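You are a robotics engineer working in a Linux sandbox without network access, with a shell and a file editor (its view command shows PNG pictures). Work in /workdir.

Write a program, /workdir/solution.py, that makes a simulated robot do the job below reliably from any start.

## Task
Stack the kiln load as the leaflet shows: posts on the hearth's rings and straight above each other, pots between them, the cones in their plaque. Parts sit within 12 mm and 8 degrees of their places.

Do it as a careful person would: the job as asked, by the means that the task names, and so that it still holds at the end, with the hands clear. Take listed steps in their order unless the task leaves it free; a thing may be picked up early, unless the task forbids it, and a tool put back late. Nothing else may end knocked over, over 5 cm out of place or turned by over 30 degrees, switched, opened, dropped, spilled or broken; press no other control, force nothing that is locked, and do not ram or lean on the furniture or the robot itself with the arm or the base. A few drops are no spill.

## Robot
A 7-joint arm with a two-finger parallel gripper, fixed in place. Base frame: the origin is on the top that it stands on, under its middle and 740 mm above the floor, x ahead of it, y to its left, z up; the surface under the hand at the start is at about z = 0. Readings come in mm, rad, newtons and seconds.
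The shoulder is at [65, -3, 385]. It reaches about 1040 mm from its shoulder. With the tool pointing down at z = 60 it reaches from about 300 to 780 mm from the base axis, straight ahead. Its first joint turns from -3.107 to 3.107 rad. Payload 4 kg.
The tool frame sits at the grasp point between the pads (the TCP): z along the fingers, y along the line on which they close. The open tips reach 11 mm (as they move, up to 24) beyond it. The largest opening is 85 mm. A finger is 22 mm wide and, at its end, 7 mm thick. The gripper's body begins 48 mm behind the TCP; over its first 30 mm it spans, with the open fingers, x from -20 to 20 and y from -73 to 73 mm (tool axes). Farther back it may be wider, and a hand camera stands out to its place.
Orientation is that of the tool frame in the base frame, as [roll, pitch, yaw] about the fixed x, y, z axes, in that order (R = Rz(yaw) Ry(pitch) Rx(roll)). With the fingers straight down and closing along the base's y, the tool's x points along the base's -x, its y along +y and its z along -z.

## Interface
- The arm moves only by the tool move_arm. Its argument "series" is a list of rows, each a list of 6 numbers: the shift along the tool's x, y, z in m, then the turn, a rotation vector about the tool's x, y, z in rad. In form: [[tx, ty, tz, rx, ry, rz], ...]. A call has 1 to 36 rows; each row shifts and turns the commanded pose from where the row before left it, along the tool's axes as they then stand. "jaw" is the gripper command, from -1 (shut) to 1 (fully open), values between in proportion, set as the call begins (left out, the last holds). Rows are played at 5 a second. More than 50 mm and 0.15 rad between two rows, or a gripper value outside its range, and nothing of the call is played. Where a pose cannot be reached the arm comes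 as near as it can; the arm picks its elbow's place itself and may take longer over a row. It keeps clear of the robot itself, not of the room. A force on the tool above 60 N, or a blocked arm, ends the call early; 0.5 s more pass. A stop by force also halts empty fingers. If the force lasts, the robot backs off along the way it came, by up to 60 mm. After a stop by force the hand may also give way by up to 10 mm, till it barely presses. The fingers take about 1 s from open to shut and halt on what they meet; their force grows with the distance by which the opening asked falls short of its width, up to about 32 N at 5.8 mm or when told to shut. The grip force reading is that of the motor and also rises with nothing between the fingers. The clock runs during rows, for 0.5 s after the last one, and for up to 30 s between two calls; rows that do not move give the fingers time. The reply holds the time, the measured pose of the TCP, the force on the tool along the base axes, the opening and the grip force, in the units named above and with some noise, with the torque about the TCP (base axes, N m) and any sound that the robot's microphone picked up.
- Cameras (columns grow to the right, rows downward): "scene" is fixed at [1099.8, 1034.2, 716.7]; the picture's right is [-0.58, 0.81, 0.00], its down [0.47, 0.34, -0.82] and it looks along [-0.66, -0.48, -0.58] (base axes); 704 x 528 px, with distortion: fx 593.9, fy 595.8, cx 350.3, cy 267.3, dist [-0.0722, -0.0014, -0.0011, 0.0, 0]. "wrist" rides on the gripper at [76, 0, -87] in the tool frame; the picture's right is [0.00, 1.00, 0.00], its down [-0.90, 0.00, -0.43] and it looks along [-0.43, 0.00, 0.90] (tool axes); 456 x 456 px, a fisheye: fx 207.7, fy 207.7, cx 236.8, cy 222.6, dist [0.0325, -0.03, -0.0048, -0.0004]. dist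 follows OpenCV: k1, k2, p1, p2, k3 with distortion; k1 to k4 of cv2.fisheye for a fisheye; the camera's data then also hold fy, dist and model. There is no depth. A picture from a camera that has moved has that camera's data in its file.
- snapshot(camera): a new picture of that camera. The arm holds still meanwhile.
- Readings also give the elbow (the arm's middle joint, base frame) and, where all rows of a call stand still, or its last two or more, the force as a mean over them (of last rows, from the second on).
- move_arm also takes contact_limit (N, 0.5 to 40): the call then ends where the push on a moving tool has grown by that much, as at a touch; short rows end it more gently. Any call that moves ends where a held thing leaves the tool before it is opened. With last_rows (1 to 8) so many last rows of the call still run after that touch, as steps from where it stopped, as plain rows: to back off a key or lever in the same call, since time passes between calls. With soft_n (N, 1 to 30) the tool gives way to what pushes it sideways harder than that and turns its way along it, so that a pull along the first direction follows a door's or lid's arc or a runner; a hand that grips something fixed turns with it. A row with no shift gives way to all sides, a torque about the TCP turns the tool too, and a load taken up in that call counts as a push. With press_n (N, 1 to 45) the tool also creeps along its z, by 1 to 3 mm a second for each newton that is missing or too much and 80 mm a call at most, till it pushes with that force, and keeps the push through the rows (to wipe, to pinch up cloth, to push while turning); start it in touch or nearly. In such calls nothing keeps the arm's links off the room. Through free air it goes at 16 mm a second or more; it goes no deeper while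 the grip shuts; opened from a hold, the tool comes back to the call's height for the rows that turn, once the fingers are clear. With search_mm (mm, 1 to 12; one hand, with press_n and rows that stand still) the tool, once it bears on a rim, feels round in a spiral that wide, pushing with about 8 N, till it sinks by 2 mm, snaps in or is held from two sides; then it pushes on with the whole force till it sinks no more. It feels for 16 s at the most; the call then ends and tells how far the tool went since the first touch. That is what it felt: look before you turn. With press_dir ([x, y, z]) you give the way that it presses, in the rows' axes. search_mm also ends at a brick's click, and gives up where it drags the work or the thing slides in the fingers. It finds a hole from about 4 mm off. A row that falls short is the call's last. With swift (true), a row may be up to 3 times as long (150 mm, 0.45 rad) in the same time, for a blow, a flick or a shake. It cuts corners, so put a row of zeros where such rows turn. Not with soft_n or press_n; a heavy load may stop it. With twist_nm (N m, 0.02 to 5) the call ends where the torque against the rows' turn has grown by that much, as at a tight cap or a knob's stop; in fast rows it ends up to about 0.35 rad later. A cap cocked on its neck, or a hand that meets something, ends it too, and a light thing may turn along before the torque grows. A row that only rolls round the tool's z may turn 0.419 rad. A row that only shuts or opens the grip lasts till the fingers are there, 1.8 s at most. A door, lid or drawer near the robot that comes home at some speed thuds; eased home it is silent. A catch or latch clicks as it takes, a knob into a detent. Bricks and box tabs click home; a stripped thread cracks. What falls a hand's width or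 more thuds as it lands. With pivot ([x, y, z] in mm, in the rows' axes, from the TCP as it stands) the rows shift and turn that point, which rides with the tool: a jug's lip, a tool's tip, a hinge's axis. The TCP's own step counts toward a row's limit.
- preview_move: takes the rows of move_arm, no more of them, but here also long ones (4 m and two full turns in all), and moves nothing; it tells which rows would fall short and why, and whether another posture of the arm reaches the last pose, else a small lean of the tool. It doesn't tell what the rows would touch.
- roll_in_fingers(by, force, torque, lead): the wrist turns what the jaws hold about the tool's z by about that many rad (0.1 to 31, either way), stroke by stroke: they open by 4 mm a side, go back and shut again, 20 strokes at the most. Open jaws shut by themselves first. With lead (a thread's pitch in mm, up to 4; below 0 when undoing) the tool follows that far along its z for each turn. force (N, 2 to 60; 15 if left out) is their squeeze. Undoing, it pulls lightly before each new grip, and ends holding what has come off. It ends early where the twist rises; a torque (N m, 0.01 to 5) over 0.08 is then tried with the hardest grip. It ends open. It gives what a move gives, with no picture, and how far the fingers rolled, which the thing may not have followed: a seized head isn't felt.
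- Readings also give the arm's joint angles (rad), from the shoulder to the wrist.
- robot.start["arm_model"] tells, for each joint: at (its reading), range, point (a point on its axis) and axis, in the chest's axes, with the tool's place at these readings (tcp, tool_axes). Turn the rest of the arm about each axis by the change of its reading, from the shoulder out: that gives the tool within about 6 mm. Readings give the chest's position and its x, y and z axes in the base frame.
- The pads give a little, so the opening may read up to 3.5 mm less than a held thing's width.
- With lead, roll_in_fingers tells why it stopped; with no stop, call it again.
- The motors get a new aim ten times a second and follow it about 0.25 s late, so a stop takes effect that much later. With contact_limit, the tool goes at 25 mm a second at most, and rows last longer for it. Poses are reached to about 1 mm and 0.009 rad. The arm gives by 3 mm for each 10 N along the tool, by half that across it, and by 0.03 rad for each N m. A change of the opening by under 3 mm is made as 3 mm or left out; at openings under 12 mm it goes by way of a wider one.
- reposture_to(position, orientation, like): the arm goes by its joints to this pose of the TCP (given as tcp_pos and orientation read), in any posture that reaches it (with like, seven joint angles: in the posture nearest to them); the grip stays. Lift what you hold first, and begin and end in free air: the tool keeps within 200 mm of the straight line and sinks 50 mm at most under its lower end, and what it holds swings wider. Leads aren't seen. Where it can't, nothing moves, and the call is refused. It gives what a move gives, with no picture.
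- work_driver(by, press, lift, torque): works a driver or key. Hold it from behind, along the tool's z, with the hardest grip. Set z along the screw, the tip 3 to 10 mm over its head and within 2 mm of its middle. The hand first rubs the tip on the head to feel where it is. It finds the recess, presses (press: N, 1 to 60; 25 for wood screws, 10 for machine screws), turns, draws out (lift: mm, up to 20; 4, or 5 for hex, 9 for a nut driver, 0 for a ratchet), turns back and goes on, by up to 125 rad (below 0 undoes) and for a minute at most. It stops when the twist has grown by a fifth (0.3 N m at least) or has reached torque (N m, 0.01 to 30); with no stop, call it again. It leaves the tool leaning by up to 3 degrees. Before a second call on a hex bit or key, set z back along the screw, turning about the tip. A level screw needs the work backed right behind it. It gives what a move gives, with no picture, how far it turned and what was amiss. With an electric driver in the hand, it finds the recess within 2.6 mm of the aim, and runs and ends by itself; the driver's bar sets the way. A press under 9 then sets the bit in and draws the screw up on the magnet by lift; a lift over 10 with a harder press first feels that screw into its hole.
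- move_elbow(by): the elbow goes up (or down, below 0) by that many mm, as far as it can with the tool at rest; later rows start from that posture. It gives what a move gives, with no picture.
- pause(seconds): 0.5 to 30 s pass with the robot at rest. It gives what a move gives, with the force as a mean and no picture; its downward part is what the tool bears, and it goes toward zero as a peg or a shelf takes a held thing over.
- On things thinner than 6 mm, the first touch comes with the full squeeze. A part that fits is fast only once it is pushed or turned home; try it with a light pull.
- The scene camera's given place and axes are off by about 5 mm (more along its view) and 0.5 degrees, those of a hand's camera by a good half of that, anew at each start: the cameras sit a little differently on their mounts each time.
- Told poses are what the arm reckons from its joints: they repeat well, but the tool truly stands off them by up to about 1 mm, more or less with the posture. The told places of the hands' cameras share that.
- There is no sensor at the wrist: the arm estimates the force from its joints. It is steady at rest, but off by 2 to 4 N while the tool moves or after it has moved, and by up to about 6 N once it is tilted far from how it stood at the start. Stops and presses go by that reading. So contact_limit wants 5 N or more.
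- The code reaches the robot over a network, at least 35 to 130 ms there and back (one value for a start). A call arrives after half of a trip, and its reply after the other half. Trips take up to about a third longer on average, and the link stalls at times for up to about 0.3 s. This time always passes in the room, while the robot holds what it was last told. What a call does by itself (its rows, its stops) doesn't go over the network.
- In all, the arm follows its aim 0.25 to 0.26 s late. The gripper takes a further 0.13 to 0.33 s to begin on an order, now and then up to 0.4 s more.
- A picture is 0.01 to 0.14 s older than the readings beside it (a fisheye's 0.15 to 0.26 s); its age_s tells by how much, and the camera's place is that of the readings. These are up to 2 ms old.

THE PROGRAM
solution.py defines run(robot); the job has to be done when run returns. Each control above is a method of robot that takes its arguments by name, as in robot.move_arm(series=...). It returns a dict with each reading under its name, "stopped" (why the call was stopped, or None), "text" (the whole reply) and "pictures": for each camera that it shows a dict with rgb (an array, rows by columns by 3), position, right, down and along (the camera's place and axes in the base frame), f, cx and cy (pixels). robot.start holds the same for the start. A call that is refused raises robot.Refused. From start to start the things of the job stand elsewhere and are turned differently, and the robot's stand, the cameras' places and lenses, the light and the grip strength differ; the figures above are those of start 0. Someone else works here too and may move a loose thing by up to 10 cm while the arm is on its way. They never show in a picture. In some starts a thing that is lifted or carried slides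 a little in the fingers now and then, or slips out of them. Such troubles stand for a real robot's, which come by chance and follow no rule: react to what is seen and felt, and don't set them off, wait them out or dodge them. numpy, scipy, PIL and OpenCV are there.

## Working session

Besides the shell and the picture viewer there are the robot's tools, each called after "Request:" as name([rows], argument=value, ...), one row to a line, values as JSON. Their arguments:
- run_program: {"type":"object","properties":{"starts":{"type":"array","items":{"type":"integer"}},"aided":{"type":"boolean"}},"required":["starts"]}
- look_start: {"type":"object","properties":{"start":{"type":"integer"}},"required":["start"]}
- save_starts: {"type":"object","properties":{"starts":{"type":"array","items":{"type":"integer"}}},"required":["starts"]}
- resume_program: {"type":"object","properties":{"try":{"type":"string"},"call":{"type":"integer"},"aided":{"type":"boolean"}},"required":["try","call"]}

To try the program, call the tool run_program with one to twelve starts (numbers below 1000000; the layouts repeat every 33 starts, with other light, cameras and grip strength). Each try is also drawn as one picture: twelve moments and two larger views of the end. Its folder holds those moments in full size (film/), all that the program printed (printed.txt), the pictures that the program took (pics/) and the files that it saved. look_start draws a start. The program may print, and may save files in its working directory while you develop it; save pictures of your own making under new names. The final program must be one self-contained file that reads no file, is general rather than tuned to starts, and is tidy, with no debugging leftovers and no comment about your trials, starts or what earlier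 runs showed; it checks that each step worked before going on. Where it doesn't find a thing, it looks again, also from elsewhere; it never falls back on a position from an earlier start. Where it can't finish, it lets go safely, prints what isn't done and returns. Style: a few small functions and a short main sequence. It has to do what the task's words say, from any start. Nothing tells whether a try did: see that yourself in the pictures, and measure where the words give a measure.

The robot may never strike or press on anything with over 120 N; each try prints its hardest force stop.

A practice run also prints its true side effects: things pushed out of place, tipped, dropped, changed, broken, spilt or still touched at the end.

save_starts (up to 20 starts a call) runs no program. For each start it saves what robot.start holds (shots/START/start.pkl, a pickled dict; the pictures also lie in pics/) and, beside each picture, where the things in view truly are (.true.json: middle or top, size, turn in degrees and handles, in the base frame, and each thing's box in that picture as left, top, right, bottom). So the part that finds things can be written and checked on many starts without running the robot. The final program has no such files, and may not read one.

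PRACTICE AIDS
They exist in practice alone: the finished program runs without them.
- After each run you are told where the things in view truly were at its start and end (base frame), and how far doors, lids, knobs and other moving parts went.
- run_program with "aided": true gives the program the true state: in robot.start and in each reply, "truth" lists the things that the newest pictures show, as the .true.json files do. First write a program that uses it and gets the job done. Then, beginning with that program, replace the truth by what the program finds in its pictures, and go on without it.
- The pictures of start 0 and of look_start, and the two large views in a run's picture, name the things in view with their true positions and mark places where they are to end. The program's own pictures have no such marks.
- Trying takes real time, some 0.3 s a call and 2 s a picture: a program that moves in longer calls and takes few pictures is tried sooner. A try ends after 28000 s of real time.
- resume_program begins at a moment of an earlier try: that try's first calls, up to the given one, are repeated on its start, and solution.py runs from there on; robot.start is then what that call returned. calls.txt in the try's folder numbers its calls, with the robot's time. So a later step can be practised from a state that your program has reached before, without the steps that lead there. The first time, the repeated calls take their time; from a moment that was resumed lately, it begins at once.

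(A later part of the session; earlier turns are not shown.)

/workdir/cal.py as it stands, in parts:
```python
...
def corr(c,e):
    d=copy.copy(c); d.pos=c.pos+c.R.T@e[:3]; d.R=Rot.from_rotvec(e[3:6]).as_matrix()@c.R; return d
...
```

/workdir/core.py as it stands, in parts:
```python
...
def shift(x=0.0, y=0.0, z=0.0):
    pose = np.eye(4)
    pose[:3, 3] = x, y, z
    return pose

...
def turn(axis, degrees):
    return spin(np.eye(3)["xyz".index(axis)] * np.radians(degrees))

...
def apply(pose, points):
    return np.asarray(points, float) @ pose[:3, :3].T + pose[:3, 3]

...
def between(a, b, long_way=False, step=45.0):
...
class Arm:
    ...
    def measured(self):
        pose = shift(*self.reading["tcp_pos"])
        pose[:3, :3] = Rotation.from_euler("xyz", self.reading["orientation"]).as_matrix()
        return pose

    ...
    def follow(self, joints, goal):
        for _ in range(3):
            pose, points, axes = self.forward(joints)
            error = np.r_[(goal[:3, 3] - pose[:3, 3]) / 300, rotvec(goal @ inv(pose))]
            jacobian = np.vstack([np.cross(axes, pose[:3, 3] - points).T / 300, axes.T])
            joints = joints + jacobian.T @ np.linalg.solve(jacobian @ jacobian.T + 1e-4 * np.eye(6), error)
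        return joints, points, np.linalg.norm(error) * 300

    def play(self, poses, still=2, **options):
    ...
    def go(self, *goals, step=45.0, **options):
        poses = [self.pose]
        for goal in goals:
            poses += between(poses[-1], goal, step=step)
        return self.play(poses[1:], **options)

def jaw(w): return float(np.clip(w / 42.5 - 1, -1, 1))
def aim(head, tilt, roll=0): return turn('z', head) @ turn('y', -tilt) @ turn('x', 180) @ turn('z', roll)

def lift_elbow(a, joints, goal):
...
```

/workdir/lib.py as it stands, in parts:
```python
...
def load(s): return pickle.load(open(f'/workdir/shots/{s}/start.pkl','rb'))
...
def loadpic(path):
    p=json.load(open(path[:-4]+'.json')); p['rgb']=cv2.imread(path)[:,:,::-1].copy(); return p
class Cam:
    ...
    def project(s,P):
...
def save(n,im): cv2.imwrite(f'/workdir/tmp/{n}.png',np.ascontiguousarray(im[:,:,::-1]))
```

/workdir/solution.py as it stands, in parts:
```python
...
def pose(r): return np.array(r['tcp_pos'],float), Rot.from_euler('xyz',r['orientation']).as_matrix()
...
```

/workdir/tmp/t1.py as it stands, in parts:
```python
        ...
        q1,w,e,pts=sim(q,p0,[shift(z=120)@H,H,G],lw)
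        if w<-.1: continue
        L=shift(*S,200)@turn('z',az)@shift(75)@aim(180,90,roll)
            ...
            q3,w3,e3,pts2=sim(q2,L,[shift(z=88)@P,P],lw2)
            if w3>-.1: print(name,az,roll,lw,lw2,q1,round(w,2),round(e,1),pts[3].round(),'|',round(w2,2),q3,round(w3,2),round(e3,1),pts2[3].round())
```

```bash
cd /workdir; sed -i 's/if w<-.1: continue/print("  ",name,az,roll,lw,q1,round(w,2),round(e,1))\n        if w<-.1: continue/; s/if w3>-.1: print/if w3>-1.5: print/' tmp/t1.py; python3 tmp/t1.py | grep near
```

```text
   near -20 90 0 [ 0.6   1.24 -0.04  1.75 -0.87  1.11  1.4 ] 0.67 0.1
   near -20 90 1 [ 0.64  1.24  0.03  1.75 -0.93  1.16 -4.84] -1.98 0.0
   near -20 -90 0 [ 0.65  1.24  0.03  1.75 -0.93  1.16 -1.7 ] 0.38 0.0
   near -20 -90 1 [ 0.6   1.24 -0.04  1.74  2.27 -1.11  1.4 ] -0.78 6.4
   near 0 90 0 [ 0.76  1.3  -0.03  1.4  -0.64  1.37  1.24] 0.45 0.0
   near 0 90 1 [ 0.81  1.3   0.06  1.4  -0.72  1.41 -4.99] -2.04 0.0
   near 0 -90 0 [ 0.82  1.3   0.07  1.4  -0.73  1.41 -1.84] 0.24 0.0
   near 0 -90 1 [ 0.78  1.3  -0.    1.4   2.47 -1.38  1.26] 0.2 2.3
near 0 -90 1 1 [ 0.78  1.3  -0.    1.4   2.47 -1.38  1.26] 0.2 2.3 [352. 281. 497.] | 0.15 [ 1.53  1.48 -0.03  1.51 -1.7  -1.62  1.72] -0.52 0.1 [ 84. 419. 422.]
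   near 20 90 0 [ 0.92  1.4  -0.04  1.05 -0.47  1.63  1.19] 0.16 0.0
   near 20 90 1 [ 0.98  1.4   0.1   1.05 -0.59  1.67 -5.02] -2.08 0.0
   near 20 -90 0 [ 0.97  1.4   0.08  1.05 -0.57  1.67 -1.89] 0.06 0.0
   near 20 -90 1 [ 0.92  1.4  -0.04  1.05  2.67 -1.63  1.19] 0.15 0.0
near 20 -90 1 1 [ 0.92  1.4  -0.04  1.05  2.67 -1.63  1.19] 0.15 0.0 [315. 328. 455.] | -0.15 [ 1.52  1.48 -0.03  1.51 -1.7  -1.62  1.72] -0.27 0.1 [ 85. 419. 422.]
   near 40 90 0 [ 1.09  1.53 -0.04  0.68 -0.33  1.91  1.21] -0.24 23.7
   near 40 90 1 [ 1.14  2.11 -0.13 -0.68 -0.56  2.63 -5.5 ] -2.47 21.4
   near 40 -90 0 [ 1.13  1.53  0.09  0.68 -0.45  1.93 -1.88] -0.24 24.7
   near 40 -90 1 [ 1.1   1.53 -0.01  0.68 -0.36  1.91  4.37] -1.31 23.1
   near 130 90 0 [ 1.89  1.52  0.15  0.72  0.26  1.87 -4.3 ] -1.23 1.8
   near 130 90 1 [ 1.83  1.52 -0.06  0.72  0.43  1.9   1.9 ] -0.23 2.0
   near 130 -90 0 [ 1.85  1.52  0.02  0.72  0.37  1.88 -1.21] -0.19 1.9
   near 130 -90 1 [ 1.89  1.52  0.13  0.72 -2.87 -1.87 -4.31] -1.25 1.9
```

```bash
cd /workdir; python3 -c "
from lib import *
for s in [0]+list(range(2,33))+[34]:
    c=Cam(load(s)['pictures']['scene'])
    zs=[z for z in range(100,1200,25) if 0<c.project([-50,178,z])[1] and 0<c.project([-50,178,z])[0]<704]
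    print(s,max(zs) if zs else None,end='; ')
"; cat tmp/sheet.py
```

```text
0 425; 2 1175; 3 1100; 4 1175; 5 325; 6 325; 7 1025; 8 1075; 9 1175; 10 1050; 11 1075; 12 1075; 13 1100; 14 975; 15 1075; 16 1050; 17 1050; 18 1175; 19 250; 20 650; 21 1125; 22 1025; 23 1175; 24 550; 25 400; 26 1050; 27 975; 28 1025; 29 1075; 30 1050; 31 1075; 32 1100; 34 1050; import sys,cv2,numpy as np,os
out,cols,sc=sys.argv[1],int(sys.argv[2]),float(sys.argv[3]); ims=[]
for f in sys.argv[4:]:
    im=cv2.imread(f); im=cv2.resize(im,None,fx=sc,fy=sc,interpolation=cv2.INTER_AREA if sc<1 else cv2.INTER_CUBIC)
    cv2.putText(im,os.path.basename(f)[:-4],(3,14),0,.5,(0,255,255),1); ims.append(im)
H=max(i.shape[0] for i in ims);W=max(i.shape[1] for i in ims)
ims=[cv2.copyMakeBorder(i,0,H-i.shape[0],0,W-i.shape[1],0) for i in ims]
while len(ims)%cols: ims.append(ims[0]*0)
cv2.imwrite(out,np.vstack([np.hstack(ims[i:i+cols]) for i in range(0,len(ims),cols)]))
```

```bash
cd /workdir; python3 tmp/sheet.py tmp/a.png 2 0.9 shots/{2,9,4,18}/pics/000_scene.png
```

```text
(no output)
```

View /workdir/tmp/a.png

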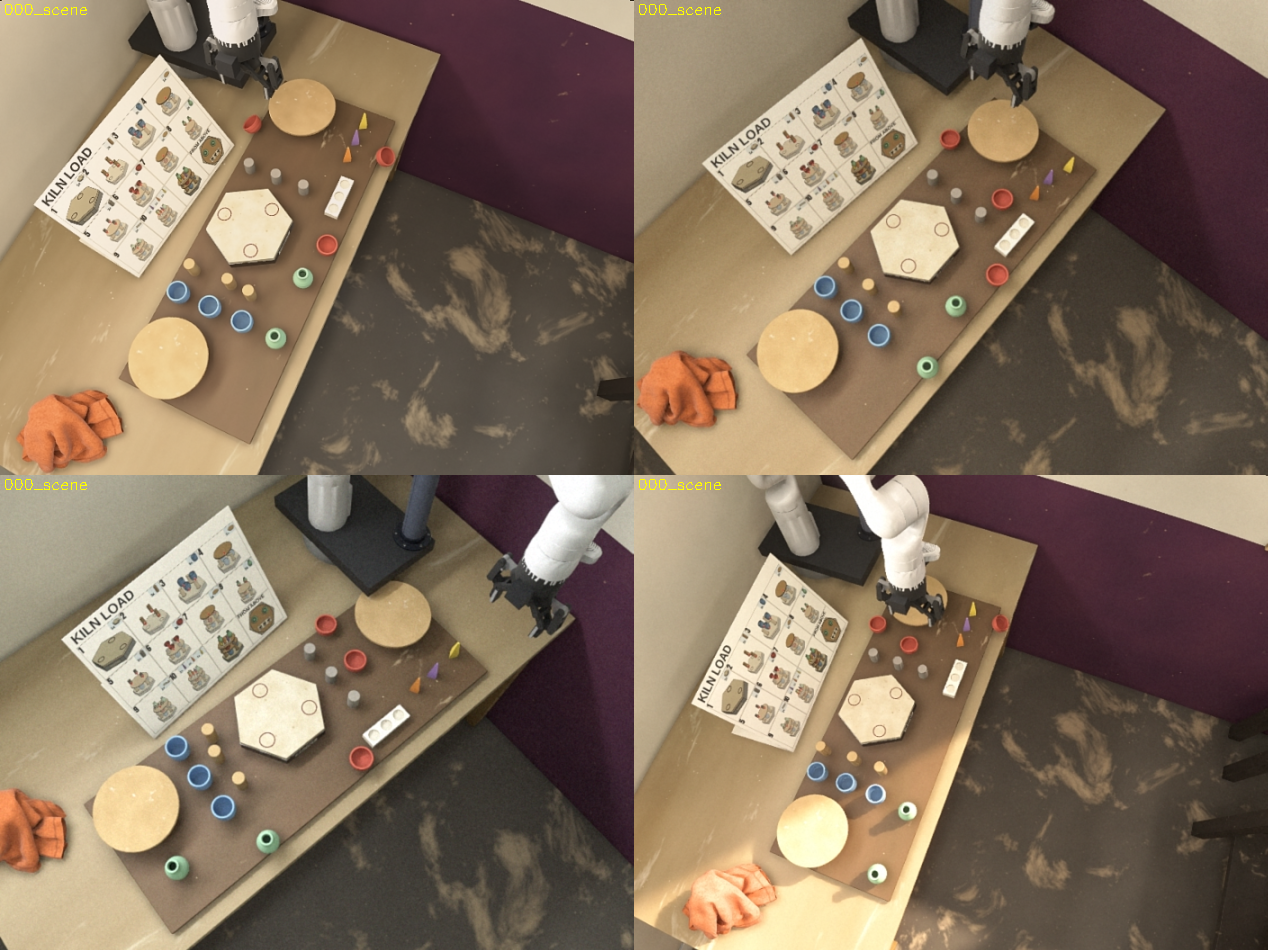

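```bash
cd /workdir; cat > tmp/t1.py <<'EOF'
from core import *
import lib
np.set_printoptions(precision=2,suppress=True,linewidth=200)
class Rb: start=lib.load(0)
a=Arm(Rb)
def sim(q,p,goals,lw=False):
    worst=9;err=0;low=999
    for k,g in enumerate(goals):
        for i,x in enumerate(between(p,g,lw and k==0)):
            q,pts,e=a.follow(q,x); worst=min(worst,(q-a.limits[:,0]).min(),(a.limits[:,1]-q).min()); err=max(err,e); low=min(low,pts[3,2])
        p=g; q=lift_elbow(a,q,p)
    return q,worst,err,low
for off in ((0,0),(-100,-100),(-100,0)):
 O=shift(*off)
 q=np.array([.9,.7,0,1.3,0,1.2,-.9]); p0=shift(400,450,280)@aim(0,0)
 for name,S,azs,tilt in (('near',(100,380),(-15,0,20),60),):
  for az in azs:
    for roll in (90,-90):
        G=O@shift(*S,58)@turn('z',az)@shift(75)@aim(180,tilt,roll); H=G@shift(z=-60)
        q1,w,e,low=sim(q,p0,[shift(z=120)@H,H,G])
        if w<-.1: continue
        for t2,z in ((60,200),(45,220),(30,260)):
          L=O@shift(*S,z)@turn('z',az)@shift(75)@aim(180,t2,roll)
          P=O@shift(450,400,112)@turn('z',170)@shift(75)@aim(180,90,roll)
          V=O@shift(450,400,z+30)@turn('z',170)@shift(75)@aim(180,t2,roll)
          q2,w2,e2,_=sim(q1,G,[L])
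          for lw2 in (0,1):
            q3,w3,e3,low=sim(q2,L,[V,shift(z=40)@P,P],lw2)
            if w3>-.1: print(off,az,roll,t2,lw2,q1,round(w,2),round(e,1),'|',round(w2,2),q3,round(w3,2),round(e3,1),round(low))
EOF
python3 tmp/t1.py
```

```text
(0, 0) -15 90 45 1 [ 0.63  1.25 -0.04  1.66 -0.8   1.17  1.35] 0.67 0.0 | 0.67 [1.6  1.48 0.08 1.51 1.37 1.52 1.73] 0.13 0.1 422
(0, 0) -15 90 30 1 [ 0.63  1.25 -0.04  1.66 -0.8   1.17  1.35] 0.67 0.0 | 0.62 [1.59 1.48 0.07 1.51 1.37 1.53 1.73] 0.26 0.1 422
(0, 0) -15 -90 45 1 [ 0.69  1.25  0.03  1.66 -0.86  1.22 -1.75] 0.35 0.0 | 0.66 [ 1.6   1.48  0.08  1.51  1.37  1.52 -1.41] 0.13 0.1 422
(0, 0) -15 -90 30 1 [ 0.69  1.25  0.03  1.66 -0.86  1.22 -1.75] 0.35 0.0 | 0.62 [ 1.59  1.48  0.07  1.51  1.37  1.53 -1.41] 0.39 0.1 423
(0, 0) 0 90 45 0 [ 0.76  1.3  -0.03  1.4  -0.65  1.37  1.24] 0.46 0.0 | 0.7 [1.6  1.48 0.08 1.51 1.37 1.53 1.73] 0.11 0.1 422
(0, 0) 0 90 30 0 [ 0.76  1.3  -0.03  1.4  -0.65  1.37  1.24] 0.46 0.0 | 0.74 [1.59 1.48 0.07 1.51 1.37 1.53 1.73] 0.25 0.1 422
(0, 0) 0 -90 45 0 [ 0.82  1.3   0.07  1.4  -0.73  1.41 -1.84] 0.24 0.0 | 0.65 [ 1.6   1.48  0.08  1.51  1.37  1.52 -1.41] 0.12 0.1 422
(0, 0) 0 -90 30 0 [ 0.82  1.3   0.07  1.4  -0.73  1.41 -1.84] 0.24 0.0 | 0.69 [ 1.59  1.48  0.07  1.51  1.37  1.53 -1.41] 0.38 0.1 423
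(0, 0) 20 90 45 0 [ 0.92  1.4  -0.03  1.05 -0.48  1.63  1.19] 0.17 0.0 | 0.46 [1.6  1.48 0.08 1.51 1.37 1.53 1.73] 0.09 0.1 422
(0, 0) 20 90 30 0 [ 0.92  1.4  -0.03  1.05 -0.48  1.63  1.19] 0.17 0.0 | 0.5 [1.59 1.48 0.07 1.51 1.37 1.53 1.73] 0.25 0.1 422
(0, 0) 20 -90 45 0 [ 0.97  1.4   0.08  1.05 -0.57  1.67 -1.89] 0.06 0.0 | 0.42 [ 1.59  1.48  0.07  1.51  1.37  1.53 -1.41] 0.1 0.1 422
(0, 0) 20 -90 30 0 [ 0.97  1.4   0.08  1.05 -0.57  1.67 -1.89] 0.06 0.0 | 0.46 [ 1.59  1.48  0.07  1.51  1.37  1.53 -1.41] 0.37 0.1 423
(-100, -100) -15 90 60 1 [ 0.58  1.25 -0.03  2.11 -0.96  0.89  1.75] 0.4 0.1 | 0.29 [1.86 1.48 0.06 1.8  1.13 1.46 1.48] 0.24 0.1 423
(-100, -100) -15 90 45 1 [ 0.58  1.25 -0.03  2.11 -0.96  0.89  1.75] 0.4 0.1 | 0.2 [1.86 1.48 0.07 1.8  1.12 1.45 1.48] 0.3 0.1 423
(-100, -100) -15 90 30 1 [ 0.58  1.25 -0.03  2.11 -0.96  0.89  1.75] 0.4 0.1 | 0.17 [1.82 1.48 0.02 1.8  1.15 1.5  1.46] 0.28 0.1 424
(-100, -100) -15 -90 60 1 [ 0.6   1.24 -0.01  2.11 -0.98  0.91 -1.37] 0.39 0.0 | 0.29 [ 1.86  1.48  0.07  1.8   1.12  1.45 -1.66] 0.24 0.1 423
(-100, -100) -15 -90 45 1 [ 0.6   1.24 -0.01  2.11 -0.98  0.91 -1.37] 0.39 0.0 | 0.2 [ 1.86  1.48  0.07  1.8   1.12  1.45 -1.66] 0.3 0.1 423
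(-100, -100) -15 -90 30 1 [ 0.6   1.24 -0.01  2.11 -0.98  0.91 -1.37] 0.39 0.0 | 0.17 [ 1.83  1.48  0.03  1.8   1.15  1.49 -1.68] 0.28 0.1 424
(-100, -100) 0 90 60 0 [ 0.75  1.23 -0.03  1.91 -0.75  1.03  1.54] 0.57 0.0 | 0.5 [1.86 1.48 0.07 1.8  1.12 1.45 1.48] 0.22 0.1 423
(-100, -100) 0 90 45 0 [ 0.75  1.23 -0.03  1.91 -0.75  1.03  1.54] 0.57 0.0 | 0.4 [1.85 1.48 0.06 1.8  1.13 1.46 1.48] 0.37 0.1 423
(-100, -100) 0 90 30 0 [ 0.75  1.23 -0.03  1.91 -0.75  1.03  1.54] 0.57 0.0 | 0.35 [1.83 1.48 0.03 1.8  1.15 1.49 1.46] 0.38 0.1 424
(-100, -100) 0 -90 60 0 [ 0.8   1.23  0.03  1.91 -0.8   1.07 -1.55] 0.48 0.0 | 0.5 [ 1.86  1.48  0.07  1.8   1.12  1.45 -1.66] 0.23 0.1 423
(-100, -100) 0 -90 45 0 [ 0.8   1.23  0.03  1.91 -0.8   1.07 -1.55] 0.48 0.0 | 0.4 [ 1.86  1.48  0.07  1.8   1.12  1.45 -1.66] 0.37 0.1 423
(-100, -100) 0 -90 30 0 [ 0.8   1.23  0.03  1.91 -0.8   1.07 -1.55] 0.48 0.0 | 0.34 [ 1.86  1.48  0.07  1.8   1.12  1.45 -1.66] 0.37 0.1 423
(-100, -100) 20 90 60 0 [ 0.96  1.25 -0.04  1.64 -0.54  1.23  1.39] 0.57 0.0 | 0.63 [1.86 1.48 0.07 1.8  1.12 1.45 1.48] 0.21 0.1 423
(-100, -100) 20 90 45 0 [ 0.96  1.25 -0.04  1.64 -0.54  1.23  1.39] 0.57 0.0 | 0.65 [1.86 1.48 0.07 1.8  1.12 1.45 1.48] 0.37 0.1 423
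(-100, -100) 20 90 30 0 [ 0.96  1.25 -0.04  1.64 -0.54  1.23  1.39] 0.57 0.0 | 0.56 [1.84 1.48 0.04 1.8  1.14 1.48 1.47] 0.38 0.1 424
(-100, -100) 20 -90 60 0 [ 1.02  1.25  0.05  1.65 -0.61  1.27 -1.69] 0.39 0.0 | 0.59 [ 1.86  1.48  0.07  1.8   1.12  1.45 -1.66] 0.21 0.1 423
(-100, -100) 20 -90 45 0 [ 1.02  1.25  0.05  1.65 -0.61  1.27 -1.69] 0.39 0.0 | 0.64 [ 1.86  1.48  0.07  1.8   1.12  1.45 -1.66] 0.37 0.1 423
(-100, -100) 20 -90 30 0 [ 1.02  1.25  0.05  1.65 -0.61  1.27 -1.69] 0.39 0.0 | 0.56 [ 1.85  1.48  0.06  1.8   1.13  1.46 -1.66] 0.37 0.1 423
(-100, 0) -15 90 60 1 [ 0.79  1.23 -0.03  1.91 -1.05  1.02  1.55] 0.55 0.0 | 0.5 [1.81 1.48 0.08 1.48 1.16 1.57 1.76] -0.07 0.0 421
(-100, 0) -15 90 45 1 [ 0.79  1.23 -0.03  1.91 -1.05  1.02  1.55] 0.55 0.0 | 0.44 [1.8  1.48 0.07 1.48 1.17 1.58 1.76] 0.22 0.1 421
(-100, 0) -15 90 30 1 [ 0.79  1.23 -0.03  1.91 -1.05  1.02  1.55] 0.55 0.0 | 0.42 [1.81 1.48 0.08 1.48 1.16 1.57 1.77] 0.42 0.1 421
(-100, 0) -15 -90 60 1 [ 0.83  1.23  0.01  1.91 -1.09  1.06 -1.57] 0.45 0.0 | 0.5 [ 1.8   1.48  0.07  1.48  1.16  1.57 -1.38] -0.06 0.0 421
(-100, 0) -15 -90 45 1 [ 0.83  1.23  0.01  1.91 -1.09  1.06 -1.57] 0.45 0.0 | 0.44 [ 1.81  1.48  0.08  1.48  1.16  1.57 -1.38] 0.22 0.1 421
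(-100, 0) -15 -90 30 1 [ 0.83  1.23  0.01  1.91 -1.09  1.06 -1.57] 0.45 0.0 | 0.42 [ 1.81  1.48  0.08  1.48  1.16  1.57 -1.38] 0.45 0.1 421
(-100, 0) 0 90 60 0 [ 0.9   1.25 -0.04  1.65 -0.81  1.18  1.34] 0.67 0.0 | 0.71 [1.8  1.48 0.07 1.48 1.16 1.58 1.76] -0.09 0.0 421
(-100, 0) 0 90 45 0 [ 0.9   1.25 -0.04  1.65 -0.81  1.18  1.34] 0.67 0.0 | 0.67 [1.8  1.48 0.07 1.48 1.17 1.58 1.76] 0.2 0.1 421
(-100, 0) 0 90 30 0 [ 0.9   1.25 -0.04  1.65 -0.81  1.18  1.34] 0.67 0.0 | 0.63 [1.81 1.48 0.08 1.48 1.16 1.57 1.77] 0.42 0.1 421
(-100, 0) 0 -90 60 0 [ 0.95  1.25  0.04  1.66 -0.87  1.22 -1.75] 0.37 0.0 | 0.67 [ 1.81  1.48  0.07  1.48  1.16  1.57 -1.38] -0.09 0.0 421
(-100, 0) 0 -90 45 0 [ 0.95  1.25  0.04  1.66 -0.87  1.22 -1.75] 0.37 0.0 | 0.67 [ 1.8   1.48  0.07  1.48  1.17  1.58 -1.38] 0.21 0.1 421
(-100, 0) 0 -90 30 0 [ 0.95  1.25  0.04  1.66 -0.87  1.22 -1.75] 0.37 0.0 | 0.62 [ 1.81  1.48  0.08  1.48  1.16  1.57 -1.38] 0.44 0.1 421
(-100, 0) 20 90 45 0 [ 1.06  1.33 -0.04  1.3  -0.59  1.43  1.21] 0.39 0.0 | 0.64 [1.8  1.48 0.07 1.48 1.17 1.58 1.76] 0.18 0.1 421
(-100, 0) 20 90 30 0 [ 1.06  1.33 -0.04  1.3  -0.59  1.43  1.21] 0.39 0.0 | 0.68 [1.81 1.48 0.08 1.48 1.16 1.57 1.77] 0.42 0.1 421
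(-100, 0) 20 -90 45 0 [ 1.11  1.32  0.04  1.31 -0.66  1.47 -1.88] 0.23 0.0 | 0.61 [ 1.8   1.48  0.07  1.48  1.17  1.58 -1.38] 0.18 0.1 421
(-100, 0) 20 -90 30 0 [ 1.11  1.32  0.04  1.31 -0.66  1.47 -1.88] 0.23 0.0 | 0.65 [ 1.81  1.48  0.08  1.48  1.16  1.57 -1.38] 0.43 0.1 421
```

```bash
cd /workdir; cat > src/exp_head.py <<'EOF'
from core import *
import pickle
np.set_printoptions(precision=1,suppress=True,linewidth=200)
LOG=open('log.txt','w')
class X(Arm):
    def log(s,tag):
        r=s.reading; print(tag,s.pose[:3,3],'err',s.measured()[:3,3]-s.pose[:3,3],r['stopped'],'t',r['clock'],'F',r['ft_force'],'M',r['moment'],'w',r['gripper_width'],r['grip_force'],'q',np.round(r['joint angles'],2).tolist(), r['text'].split('chest axes')[1].split('\n',1)[1:],file=LOG,flush=True)
    def g(s,*a,**k): ok=s.go(*a,**k); s.log('go'); return ok
    def j(s,w,n=1): s.play([],still=n,jaw=jaw(w)); s.log(f'jaw {w}')
    def e(s,by=300):
        z=s.reading['elbow'][2]; s.reading=s.robot.move_elbow(by=by); s.log(f'elbow {z}->{s.reading["elbow"][2]}')
    def shot(s,name=None,cam='wrist'):
        r=s.robot.snapshot(camera=cam)
        print('   shot',cam,[(t['centre'],t['tilt']) for t in r.get('truth',[]) if name and name in t['name']],file=LOG,flush=True); return r
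EOF
(cat core.py; tail -n +2 src/exp_head.py; python3 -c "
import lib; s=lib.load(0); print('ST=',{k:s[k] for k in ('arm_model','chest position')})"; cat <<'EOF'
def run(robot):
    a=X(robot,ST)
    at=lambda x,y,z,az,t: shift(x,y,z)@turn('z',az)@shift(75)@aim(180,t,90)
    G=at(100,380,58,0,62); H=G@shift(z=-60)
    a.g(shift(z=100)@H,jaw=jaw(36)); a.e(); a.g(H); a.shot('shelf'); a.shot(cam='scene')
    a.g(G,step=15); a.shot('shelf'); a.j(0,5); a.shot('shelf'); a.shot(cam='scene')
    a.g(at(100,380,75,0,70),step=5); a.shot('shelf')
    a.g(at(100,380,110,0,80),step=10); a.shot('shelf'); a.shot(cam='scene')
    a.g(at(100,380,220,0,48),step=25); a.shot('shelf'); a.e()
    a.g(at(450,400,250,170,48),step=35); a.e(); a.shot('shelf')
    a.g(at(450,400,150,193,90),step=25); a.e(); a.shot('shelf'); a.shot(cam='scene')
    a.g(at(450,400,106,193,90),step=5,contact_limit=7); a.shot('shelf'); a.shot(cam='scene')
    a.j(20,4); a.shot('shelf'); a.g(a.pose@shift(z=-55),step=12); a.g(shift(z=150)@a.pose); a.shot('shelf'); a.shot('tall',cam='scene')
    a.g(shift(200,500,200)@aim(180,0) if 0 else shift(200,500,200)@aim(90,0,90)); a.e()
    for (x,y),z in (((64.5,540+2.9),43),):
        a.g(shift(x,y,130)@aim(180,0),jaw=0.); a.shot(); a.g(shift(x,y,z)@aim(180,0),step=15); a.shot(); a.j(0); a.shot(); a.g(shift(x,y,100)@aim(180,0),step=15); a.shot(); a.shot(cam='scene')
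EOF
) > solution.py; python3 -c "import solution"; rm -f log.txt
```

```text
(no output)
```

Request:
resume_program(try="007_start0", call=32, aided=true)

```text
start 0: the program ran to its end; ended at 107 s after 45 calls; force stops 0; side effects: none; picture: runs/008_start0/film.png
truly, at the start (base frame, mm): tall kiln post middle [598.0, 325.0, 42.0], turned -180.0 degrees; sake cup middle [745.0, 252.0, 23.0], turned -97.0 degrees; tall kiln post middle [598.0, 400.0, 42.0], turned -180.0 degrees; sake cup middle [668.0, 368.0, 35.0], turned -172.0 degrees; tall kiln post middle [598.0, 475.0, 42.0], turned -180.0 degrees; sake cup middle [663.0, 489.0, 35.0], turned -180.0 degrees; round kiln shelf middle [800.0, 380.0, 56.0], turned -180.0 degrees; short kiln post middle [302.0, 325.0, 32.0], turned 180.0 degrees; sauce dish middle [208.0, 313.0, 26.0], turned -96.0 degrees; short kiln post middle [302.0, 400.0, 32.0], turned 180.0 degrees; sauce dish middle [210.0, 486.0, 26.0], turned -26.0 degrees; short kiln post middle [302.0, 475.0, 32.0], turned -180.0 degrees; sauce dish middle [82.0, 601.0, 26.0], turned 149.0 degrees; round kiln shelf middle [100.0, 380.0, 56.0], turned -180.0 degrees; bud vase middle [706.0, 574.0, 43.0], turned -104.0 degrees; bud vase middle [610.0, 591.0, 43.0], turned 169.0 degrees
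truly, at the end (base frame, mm): tall kiln post middle [450.0, 333.0, 78.0], turned 180.0 degrees; sake cup middle [745.0, 252.0, 23.0], turned -97.0 degrees; tall kiln post middle [393.0, 434.0, 78.0], turned 180.0 degrees; sake cup middle [668.0, 368.0, 35.0], turned -172.0 degrees; tall kiln post middle [508.0, 433.0, 78.0], turned 180.0 degrees; sake cup middle [663.0, 489.0, 35.0], turned 180.0 degrees; round kiln shelf middle [800.0, 380.0, 56.0], turned 180.0 degrees; short kiln post middle [302.0, 325.0, 32.0], turned 180.0 degrees; sauce dish middle [208.0, 313.0, 26.0], turned -96.0 degrees; short kiln post middle [290.0, 403.0, 25.0], turned 108.0 degrees; sauce dish middle [210.0, 486.0, 26.0], turned -26.0 degrees; short kiln post middle [302.0, 475.0, 32.0], turned 180.0 degrees; sauce dish middle [82.0, 601.0, 26.0], turned 149.0 degrees; round kiln shelf middle [461.0, 402.0, 112.0], turned 13.0 degrees; bud vase middle [706.0, 574.0, 43.0], turned -104.0 degrees; bud vase middle [610.0, 591.0, 43.0], turned 169.0 degrees
```

```bash
cd /workdir; ls runs/008_start0 runs/008_start0/pics | head -90 | tr '\n' ' '; cat runs/008_start0/log.txt | cut -c1-260
```

```text
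runs/008_start0: calls.txt film film.png log.txt pics printed.txt solution.py  runs/008_start0/pics: 046_wrist.json 046_wrist.png 047_scene.json 047_scene.png 049_wrist.json 049_wrist.png 051_wrist.json 051_wrist.png 052_scene.json 052_scene.png 054_wrist.json 054_wrist.png 057_wrist.json 057_wrist.png 058_scene.json 058_scene.png 060_wrist.json 060_wrist.png 065_wrist.json 065_wrist.png 069_wrist.json 069_wrist.png 070_scene.json 070_scene.png 072_wrist.json 072_wrist.png 073_scene.json 073_scene.png 075_wrist.json 075_wrist.png 079_wrist.json 079_wrist.png 080_scene.json 080_scene.png 085_wrist.json 085_wrist.png 087_wrist.json 087_wrist.png 090_wrist.json 090_wrist.png 092_wrist.json 092_wrist.png 093_scene.json 093_scene.png go [228.  380.  186.2] err [0.2 0.  0.1] None t 53.3 F [1.8, 2.7, 1.9] M [-0.07, -0.23, 0.56] w 35.6 0.1 q [0.37, 1.25, -0.71, 1.3, -0.12, 1.48, 0.7] []
elbow 518.9->567.3 [228.  380.  186.2] err [ 0.4 -0.1  0.3] None t 55.1 F [1.8, 2.1, 0.9] M [-0.2, -0.21, 0.5] w 35.6 0.1 q [0.62, 1.13, -0.17, 1.31, -0.51, 1.6, 1.04] []
go [228.  380.   86.2] err [ 0.  -0.5  0.3] None t 56.7 F [1.7, 1.9, 2.2] M [-0.07, -0.33, 0.41] w 35.6 0.0 q [0.62, 1.32, -0.17, 1.23, -0.48, 1.5, 1.1] []
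   shot wrist [([800.0, 380.0, 56.0], 0), ([100.0, 380.0, 56.0], 0)]
   shot scene []
go [175. 380.  58.] err [-0.2  0.1  0.5] None t 59.0 F [2.0, 2.8, 2.3] M [-0.04, -0.15, 0.49] w 35.6 0.2 q [0.67, 1.34, -0.18, 1.37, -0.53, 1.34, 1.15] []
   shot wrist [([800.0, 380.0, 56.0], 0), ([93.0, 380.0, 56.0], 0)]
jaw 0 [175. 380.  58.] err [-0.9 -0.1  3.3] None t 61.3 F [2.6, 1.9, 7.6] M [-0.09, 0.6, 0.52] w 20.0 32.1 q [0.67, 1.35, -0.18, 1.35, -0.53, 1.37, 1.15] []
   shot wrist [([800.0, 380.0, 56.0], 0), ([93.0, 380.0, 56.0], 0)]
   shot scene []
go [175. 380.  75.] err [-0.3  0.4  2.8] None t 64.5 F [2.3, 1.9, 6.2] M [-0.07, 0.39, 0.48] w 11.2 32.0 q [0.64, 1.42, -0.21, 1.26, -0.53, 1.51, 1.13] []
   shot wrist [([800.0, 380.0, 56.0], 0), ([91.0, 380.0, 61.0], 10)]
go [175. 380. 110.] err [ 0.2  0.4 -0.3] None t 66.8 F [1.7, 0.9, -2.4] M [0.05, -0.48, 0.2] w 8.1 31.5 q [0.61, 1.46, -0.25, 1.2, -0.55, 1.66, 1.1] []
   shot wrist [([800.0, 380.0, 56.0], 0), ([91.0, 380.0, 94.0], 11)]
   shot scene []
go [175. 380. 220.] err [ 0.3  0.1 -0.1] None t 69.6 F [1.1, 1.8, -2.4] M [-0.04, -0.32, 0.39] w 8.1 32.1 q [0.73, 0.85, -0.17, 1.6, -0.5, 1.33, 0.97] []
   shot wrist [([800.0, 380.0, 56.0], 0), ([112.0, 380.0, 163.0], 42)]
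elbow 664.0->664.0 [175. 380. 220.] err [ 0.4  0.2 -0.1] None t 70.6 F [1.1, 1.8, -2.4] M [-0.05, -0.32, 0.39] w 8.1 31.7 q [0.73, 0.85, -0.17, 1.6, -0.5, 1.33, 0.97] []
go [376.1 413.  250. ] err [ 0.2 -0.  -0.1] None t 77.6 F [-0.2, 0.2, -3.8] M [-0.29, -0.07, -0.15] w 8.1 31.4 q [1.13, 0.74, -0.37, 1.78, 1.25, 1.2, 2.28] []
elbow 697.1->702.0 [376.1 413.  250. ] err [ 0.1 -0.2 -0.4] None t 78.8 F [0.6, -0.1, -4.2] M [-0.25, 0.04, -0.08] w 8.1 31.6 q [1.22, 0.72, -0.24, 1.78, 1.19, 1.12, 2.31] []
   shot wrist [([800.0, 380.0, 56.0], 0), ([439.0, 402.0, 192.0], 42)]
go [376.9 383.1 150. ] err [ 0.2 -0.5 -0.1] None t 82.3 F [-1.4, -0.1, -3.3] M [-0.69, 0.34, -0.17] w 8.1 32.1 q [1.6, 1.42, 0.1, 2.05, 1.8, 1.55, 1.23] []
elbow 446.0->446.1 [376.9 383.1 150. ] err [ 0.2 -0.5  0.1] None t 83.2 F [-1.4, 0.0, -3.4] M [-0.69, 0.34, -0.18] w 8.1 31.5 q [1.6, 1.42, 0.1, 2.05, 1.8, 1.55, 1.23] []
   shot wrist [([800.0, 380.0, 56.0], 0), ([461.0, 402.0, 149.0], 0)]
   shot scene []
go [377.4 382.7 112. ] err [0. 0. 0.] stopped in row 10: the force on the tool changed by as much as was asked; the commanded pose now lies on the row's line, as far along as the tool got t 86.0 F [0.0, -0.5, -1.9] M [-0.64, 0.27, -0.05] w 8.1 32.1 q [1.61, 1.
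   shot wrist [([800.0, 380.0, 56.0], 0), ([461.0, 402.0, 112.0], 0)]
   shot scene []
jaw 20 [377.4 382.7 112. ] err [-0.1  0.   0. ] None t 87.9 F [-0.7, 0.2, 0.1] M [-0.52, -0.06, -0.14] w 19.6 0.1 q [1.61, 1.53, 0.09, 1.96, 1.78, 1.56, 1.21] []
   shot wrist [([800.0, 380.0, 56.0], 0), ([461.0, 402.0, 112.0], 0)]
go [323.8 370.4 111.3] err [ 0.1 -0.  -0.3] None t 90.0 F [-0.7, 0.3, -0.5] M [-0.47, -0.15, -0.19] w 19.6 0.1 q [1.7, 1.54, 0.01, 1.98, 1.66, 1.61, 1.19] []
go [323.8 370.4 261.3] err [ 0.1 -0.3  0. ] None t 91.8 F [-2.3, -1.0, -1.0] M [-0.51, -0.09, -0.11] w 19.6 0.1 q [1.69, 1.14, 0.0, 2.26, 1.67, 1.61, 1.32] []
   shot wrist [([800.0, 380.0, 56.0], 0), ([461.0, 402.0, 112.0], 0)]
   shot scene [([450.0, 333.0, 78.0], 0), ([393.0, 434.0, 78.0], 0), ([508.0, 433.0, 78.0], 0)]
go [200. 500. 200.] err [ 0.3  0.2 -0.3] None t 96.5 F [1.3, 0.8, 0.3] M [-0.11, 0.04, 0.04] w 19.6 0.2 q [1.63, 0.76, 0.56, 1.55, 2.69, -0.97, 2.21] []
elbow 689.0->704.0 [200. 500. 200.] err [0.4 0.4 0.2] None t 98.1 F [1.0, 0.8, 0.1] M [-0.15, 0.01, 0.04] w 19.6 0.0 q [1.41, 0.71, 0.18, 1.54, 2.99, -0.91, 1.96] []
go [ 64.5 542.9 130. ] err [ 80.4 -25.5  41.9] None t 100.7 F [0.4, 0.8, -0.1] M [-0.18, -0.14, 0.13] w 42.4 0.1 q [1.45, 0.76, 0.07, 1.54, 3.08, -0.85, 3.05] []
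   shot wrist []
go [ 64.5 542.9  43. ] err [ 81.3 -25.7  41.3] None t 103.0 F [0.5, 1.2, -0.3] M [-0.26, -0.03, 0.18] w 42.4 0.0 q [1.44, 0.91, 0.06, 1.57, 3.06, -0.67, 3.06] []
   shot wrist []
jaw 0 [ 64.5 542.9  43. ] err [ 81.3 -25.6  41.4] None t 104.7 F [0.5, 1.2, -0.3] M [-0.27, -0.02, 0.17] w 0.0 23.3 q [1.44, 0.91, 0.06, 1.57, 3.06, -0.67, 3.06] []
   shot wrist []
go [ 64.5 542.9 100. ] err [ 80.7 -25.4  42.1] None t 106.7 F [2.4, 1.4, -1.2] M [-0.12, 0.15, -0.04] w 0.0 23.5 q [1.45, 0.81, 0.07, 1.55, 3.08, -0.78, 3.05] []
   shot wrist []
   shot scene []
```

```bash
cd /workdir; P=runs/008_start0/pics; python3 tmp/sheet.py tmp/a.png 3 0.75 $P/{047,052,058,070,073,080}_scene.png;  python3 tmp/sheet.py tmp/b.png 4 0.8 $P/{046,049,051,057,065,069,072,079}_wrist.png
```

```text
(no output)
```

View /workdir/tmp/a.png

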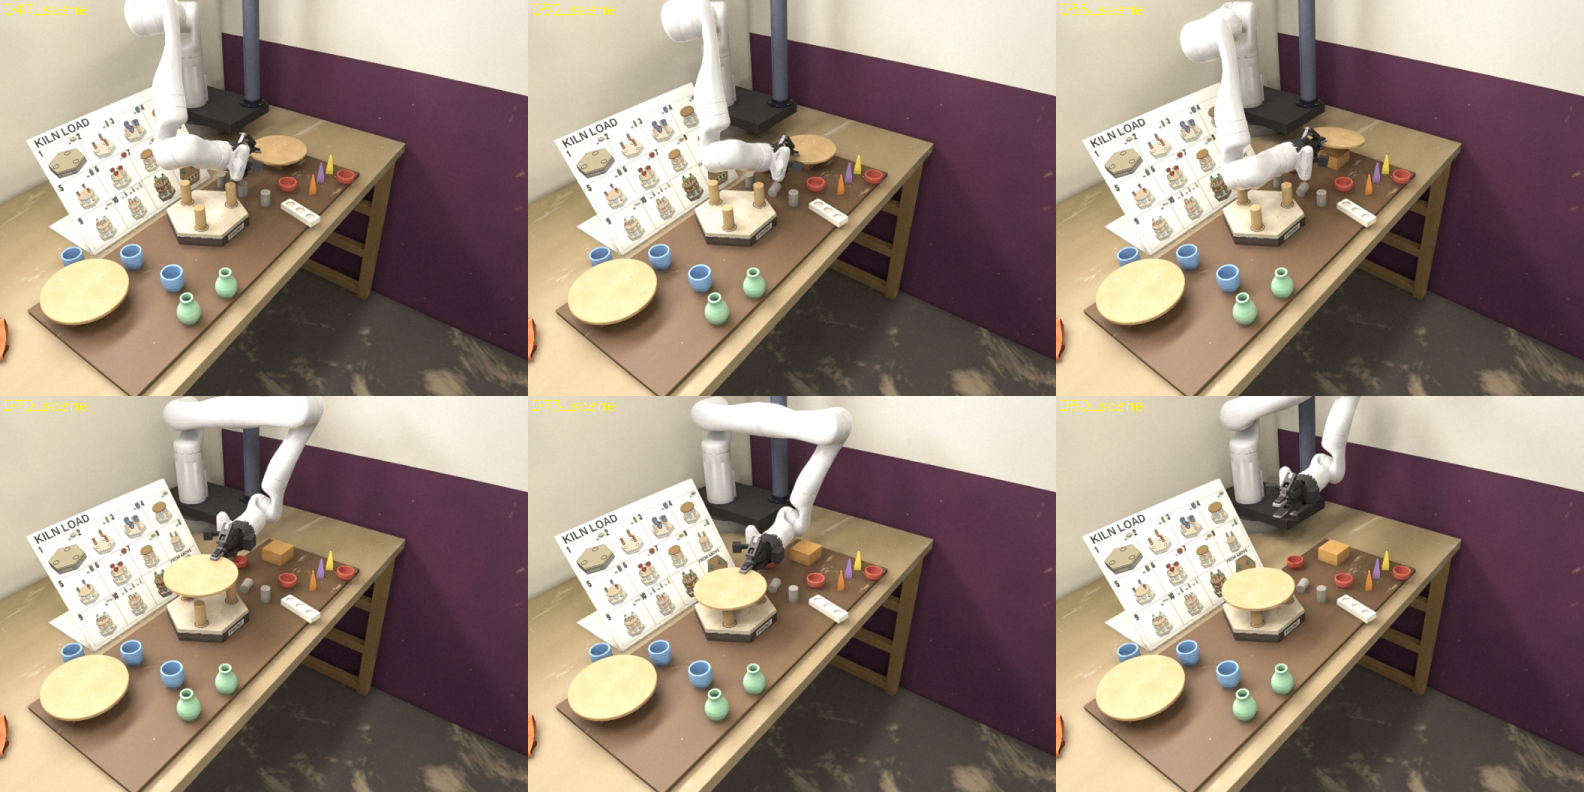

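View /workdir/tmp/b.png

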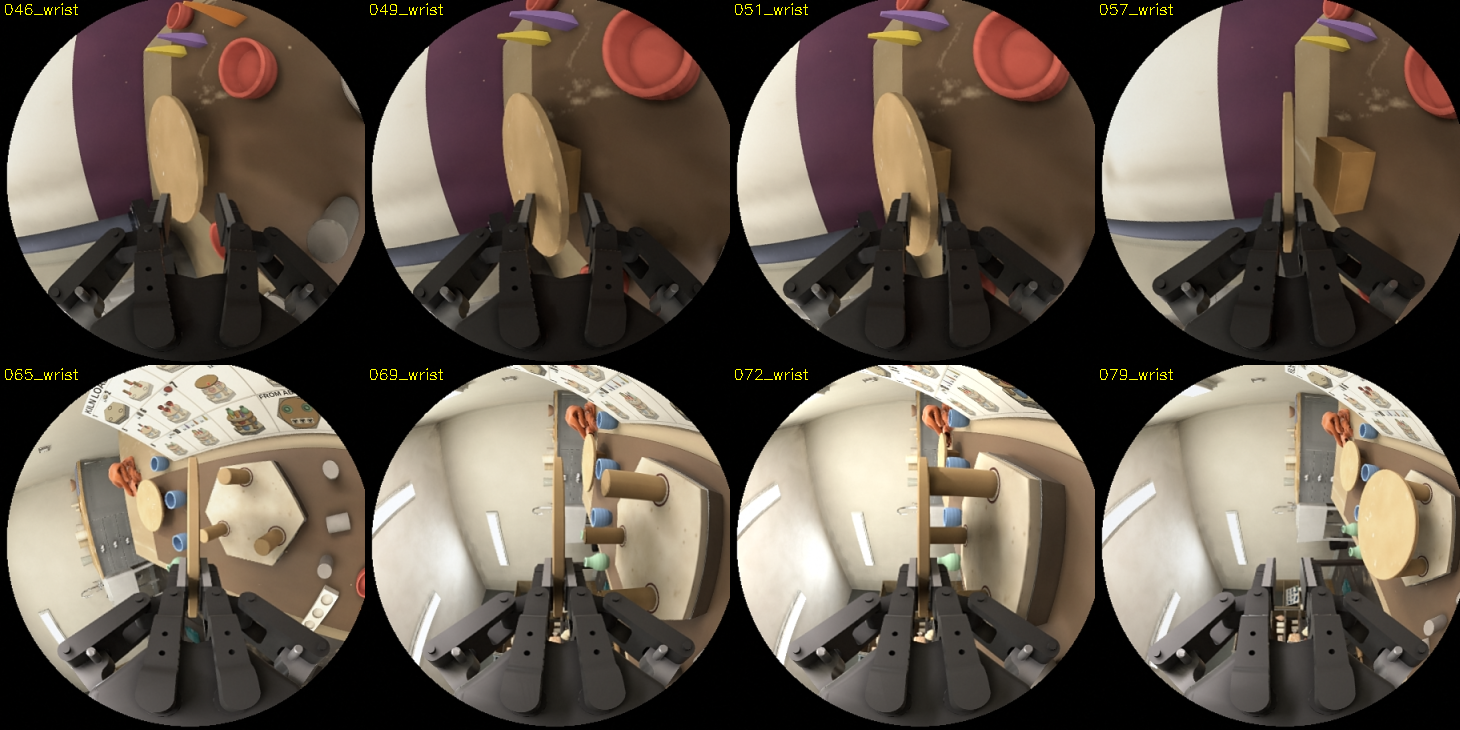

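```bash
cd /workdir; cat > tmp/t2.py <<'EOF'
from lib import *; from core import *; from cal import corr
import numpy as np
P='runs/008_start0/pics/'
def zoom(c,p,r,n=600):
    m=c.project(p); s=n/2/r
    M=np.array([[s,0,n/2-s*m[0]],[0,s,n/2-s*m[1]]]); return cv2.warpAffine(c.rgb,M,(n,n),flags=cv2.INTER_CUBIC),lambda X:(c.project(X)*s+M[:,2])
def circ(x,y,z,r): a=np.linspace(0,6.283,40); return np.c_[x+r*np.cos(a),y+r*np.sin(a),z+0*a]
ims=[]
for n in ('047_scene','052_scene'):
    c=Cam(loadpic(P+n+'.png')); im,f=zoom(c,[260,390,70],75)
    ims.append(im)
e=np.load('tmp/e1.npy')
for n in ('046_wrist','049_wrist'):
    c=corr(Cam(loadpic(P+n+'.png')),e); im=cv2.resize(c.rgb,(600,600),interpolation=cv2.INTER_CUBIC); im=(255*(im/255.)**.6).astype(np.uint8)
    for X in (circ(302,400,52,13),circ(302,400,12,13),circ(100,380,60,87.5)):
        cv2.polylines(im,[((c.project(X)+.5)*600/456).astype(np.int32)],0,(0,255,255))
    ims.append(im)
save('a',np.vstack([np.hstack(ims[:2]),np.hstack(ims[2:])]))
EOF
python3 tmp/t2.py; cat runs/008_start0/calls.txt | sed -n 30,60p | tr '\n' ';'
```

```text
30 47.3 s move_arm;31 47.5 s snapshot;32 49.2 s move_arm;33 53.3 s move_arm;34 55.1 s move_elbow;35 56.7 s move_arm;36 56.8 s snapshot;37 56.9 s snapshot;38 59.0 s move_arm;39 59.1 s snapshot;40 61.3 s move_arm;41 61.4 s snapshot;42 61.5 s snapshot;43 64.5 s move_arm;44 64.6 s snapshot;45 66.8 s move_arm;46 66.9 s snapshot;47 67.0 s snapshot;48 69.6 s move_arm;49 69.7 s snapshot;50 70.6 s move_elbow;51 77.6 s move_arm;52 78.8 s move_elbow;53 78.9 s snapshot;54 82.3 s move_arm;55 83.2 s move_elbow;56 83.3 s snapshot;57 83.4 s snapshot;58 86.0 s move_arm;59 86.2 s snapshot;60 86.3 s snapshot;
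```

View /workdir/tmp/a.png

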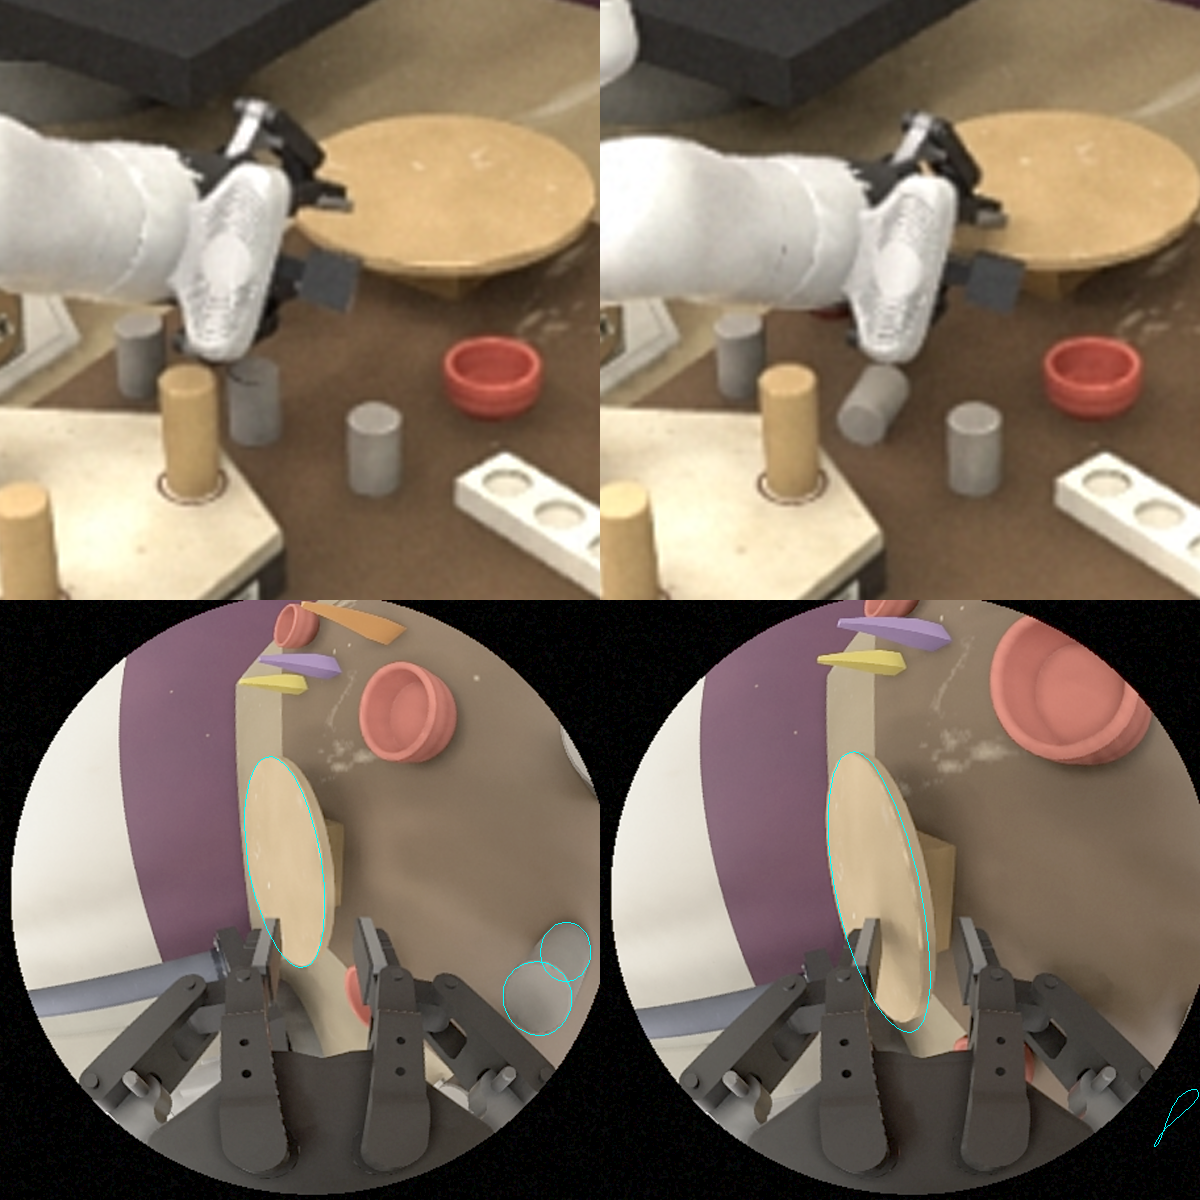

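```bash
cd /workdir; cat > tmp/t2.py <<'EOF'
from lib import *; from core import *; from cal import corr
from scipy.optimize import least_squares
import numpy as np
P='runs/008_start0/pics/'
def zoom(c,p,r,n=750):
    m=c.project(p); s=n/2/r
    M=np.array([[s,0,n/2-s*m[0]],[0,s,n/2-s*m[1]]]); im=cv2.warpAffine(c.rgb,M,(n,n),flags=cv2.INTER_CUBIC); return (255*(im/255.)**.7).astype(np.uint8),lambda X:(c.project(X)*s+M[:,2])
def circ(x,y,z,r): a=np.linspace(0,6.283,40); return np.c_[x+r*np.cos(a),y+r*np.sin(a),z+0*a]
at=lambda x,y,z,az,t: shift(x,y,z)@turn('z',az)@shift(75)@aim(180,t,90)
G=at(100,380,58,0,62)
ims=[]
for n,T in (('047_scene',G@shift(z=-60)),('052_scene',G),('073_scene',at(450,400,112,193,90)),('058_scene',at(100,380,110,0,80))):
    c=Cam(loadpic(P+n+'.png')); im,f=zoom(c,apply(T,[0,0,-110]),110)
    off=np.array([0,0])
    L=lambda X,col: cv2.polylines(im,[(f(X)+off).astype(np.int32)],0,col)
    L(circ(302,475,52,13),(0,255,0)); L(circ(302,400,52,13),(0,255,0)); L(circ(210,486,40,24.7),(0,255,0))
    L(apply(T,[[0,0,24],[0,0,-310]]),(255,255,0))
    for b in (138,200,310): L(apply(T,circ(0,0,-b,38)),(0,255,255))
    L(apply(T,[[75,45,-142],[75,-45,-142],[75,-45,-170],[75,45,-170],[75,45,-142]]),(255,0,255))
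    L(apply(T,[[18,y,-b] for b,y in ((-22,25),(13,27),(27,50),(71,66),(90,60),(90,-60),(71,-66),(27,-50),(13,-27),(-22,-25))]),(255,0,0))
    ims.append(im)
save('a',np.vstack([np.hstack(ims[:2]),np.hstack(ims[2:])]))
EOF
python3 tmp/t2.py
```

```text
(no output)
```

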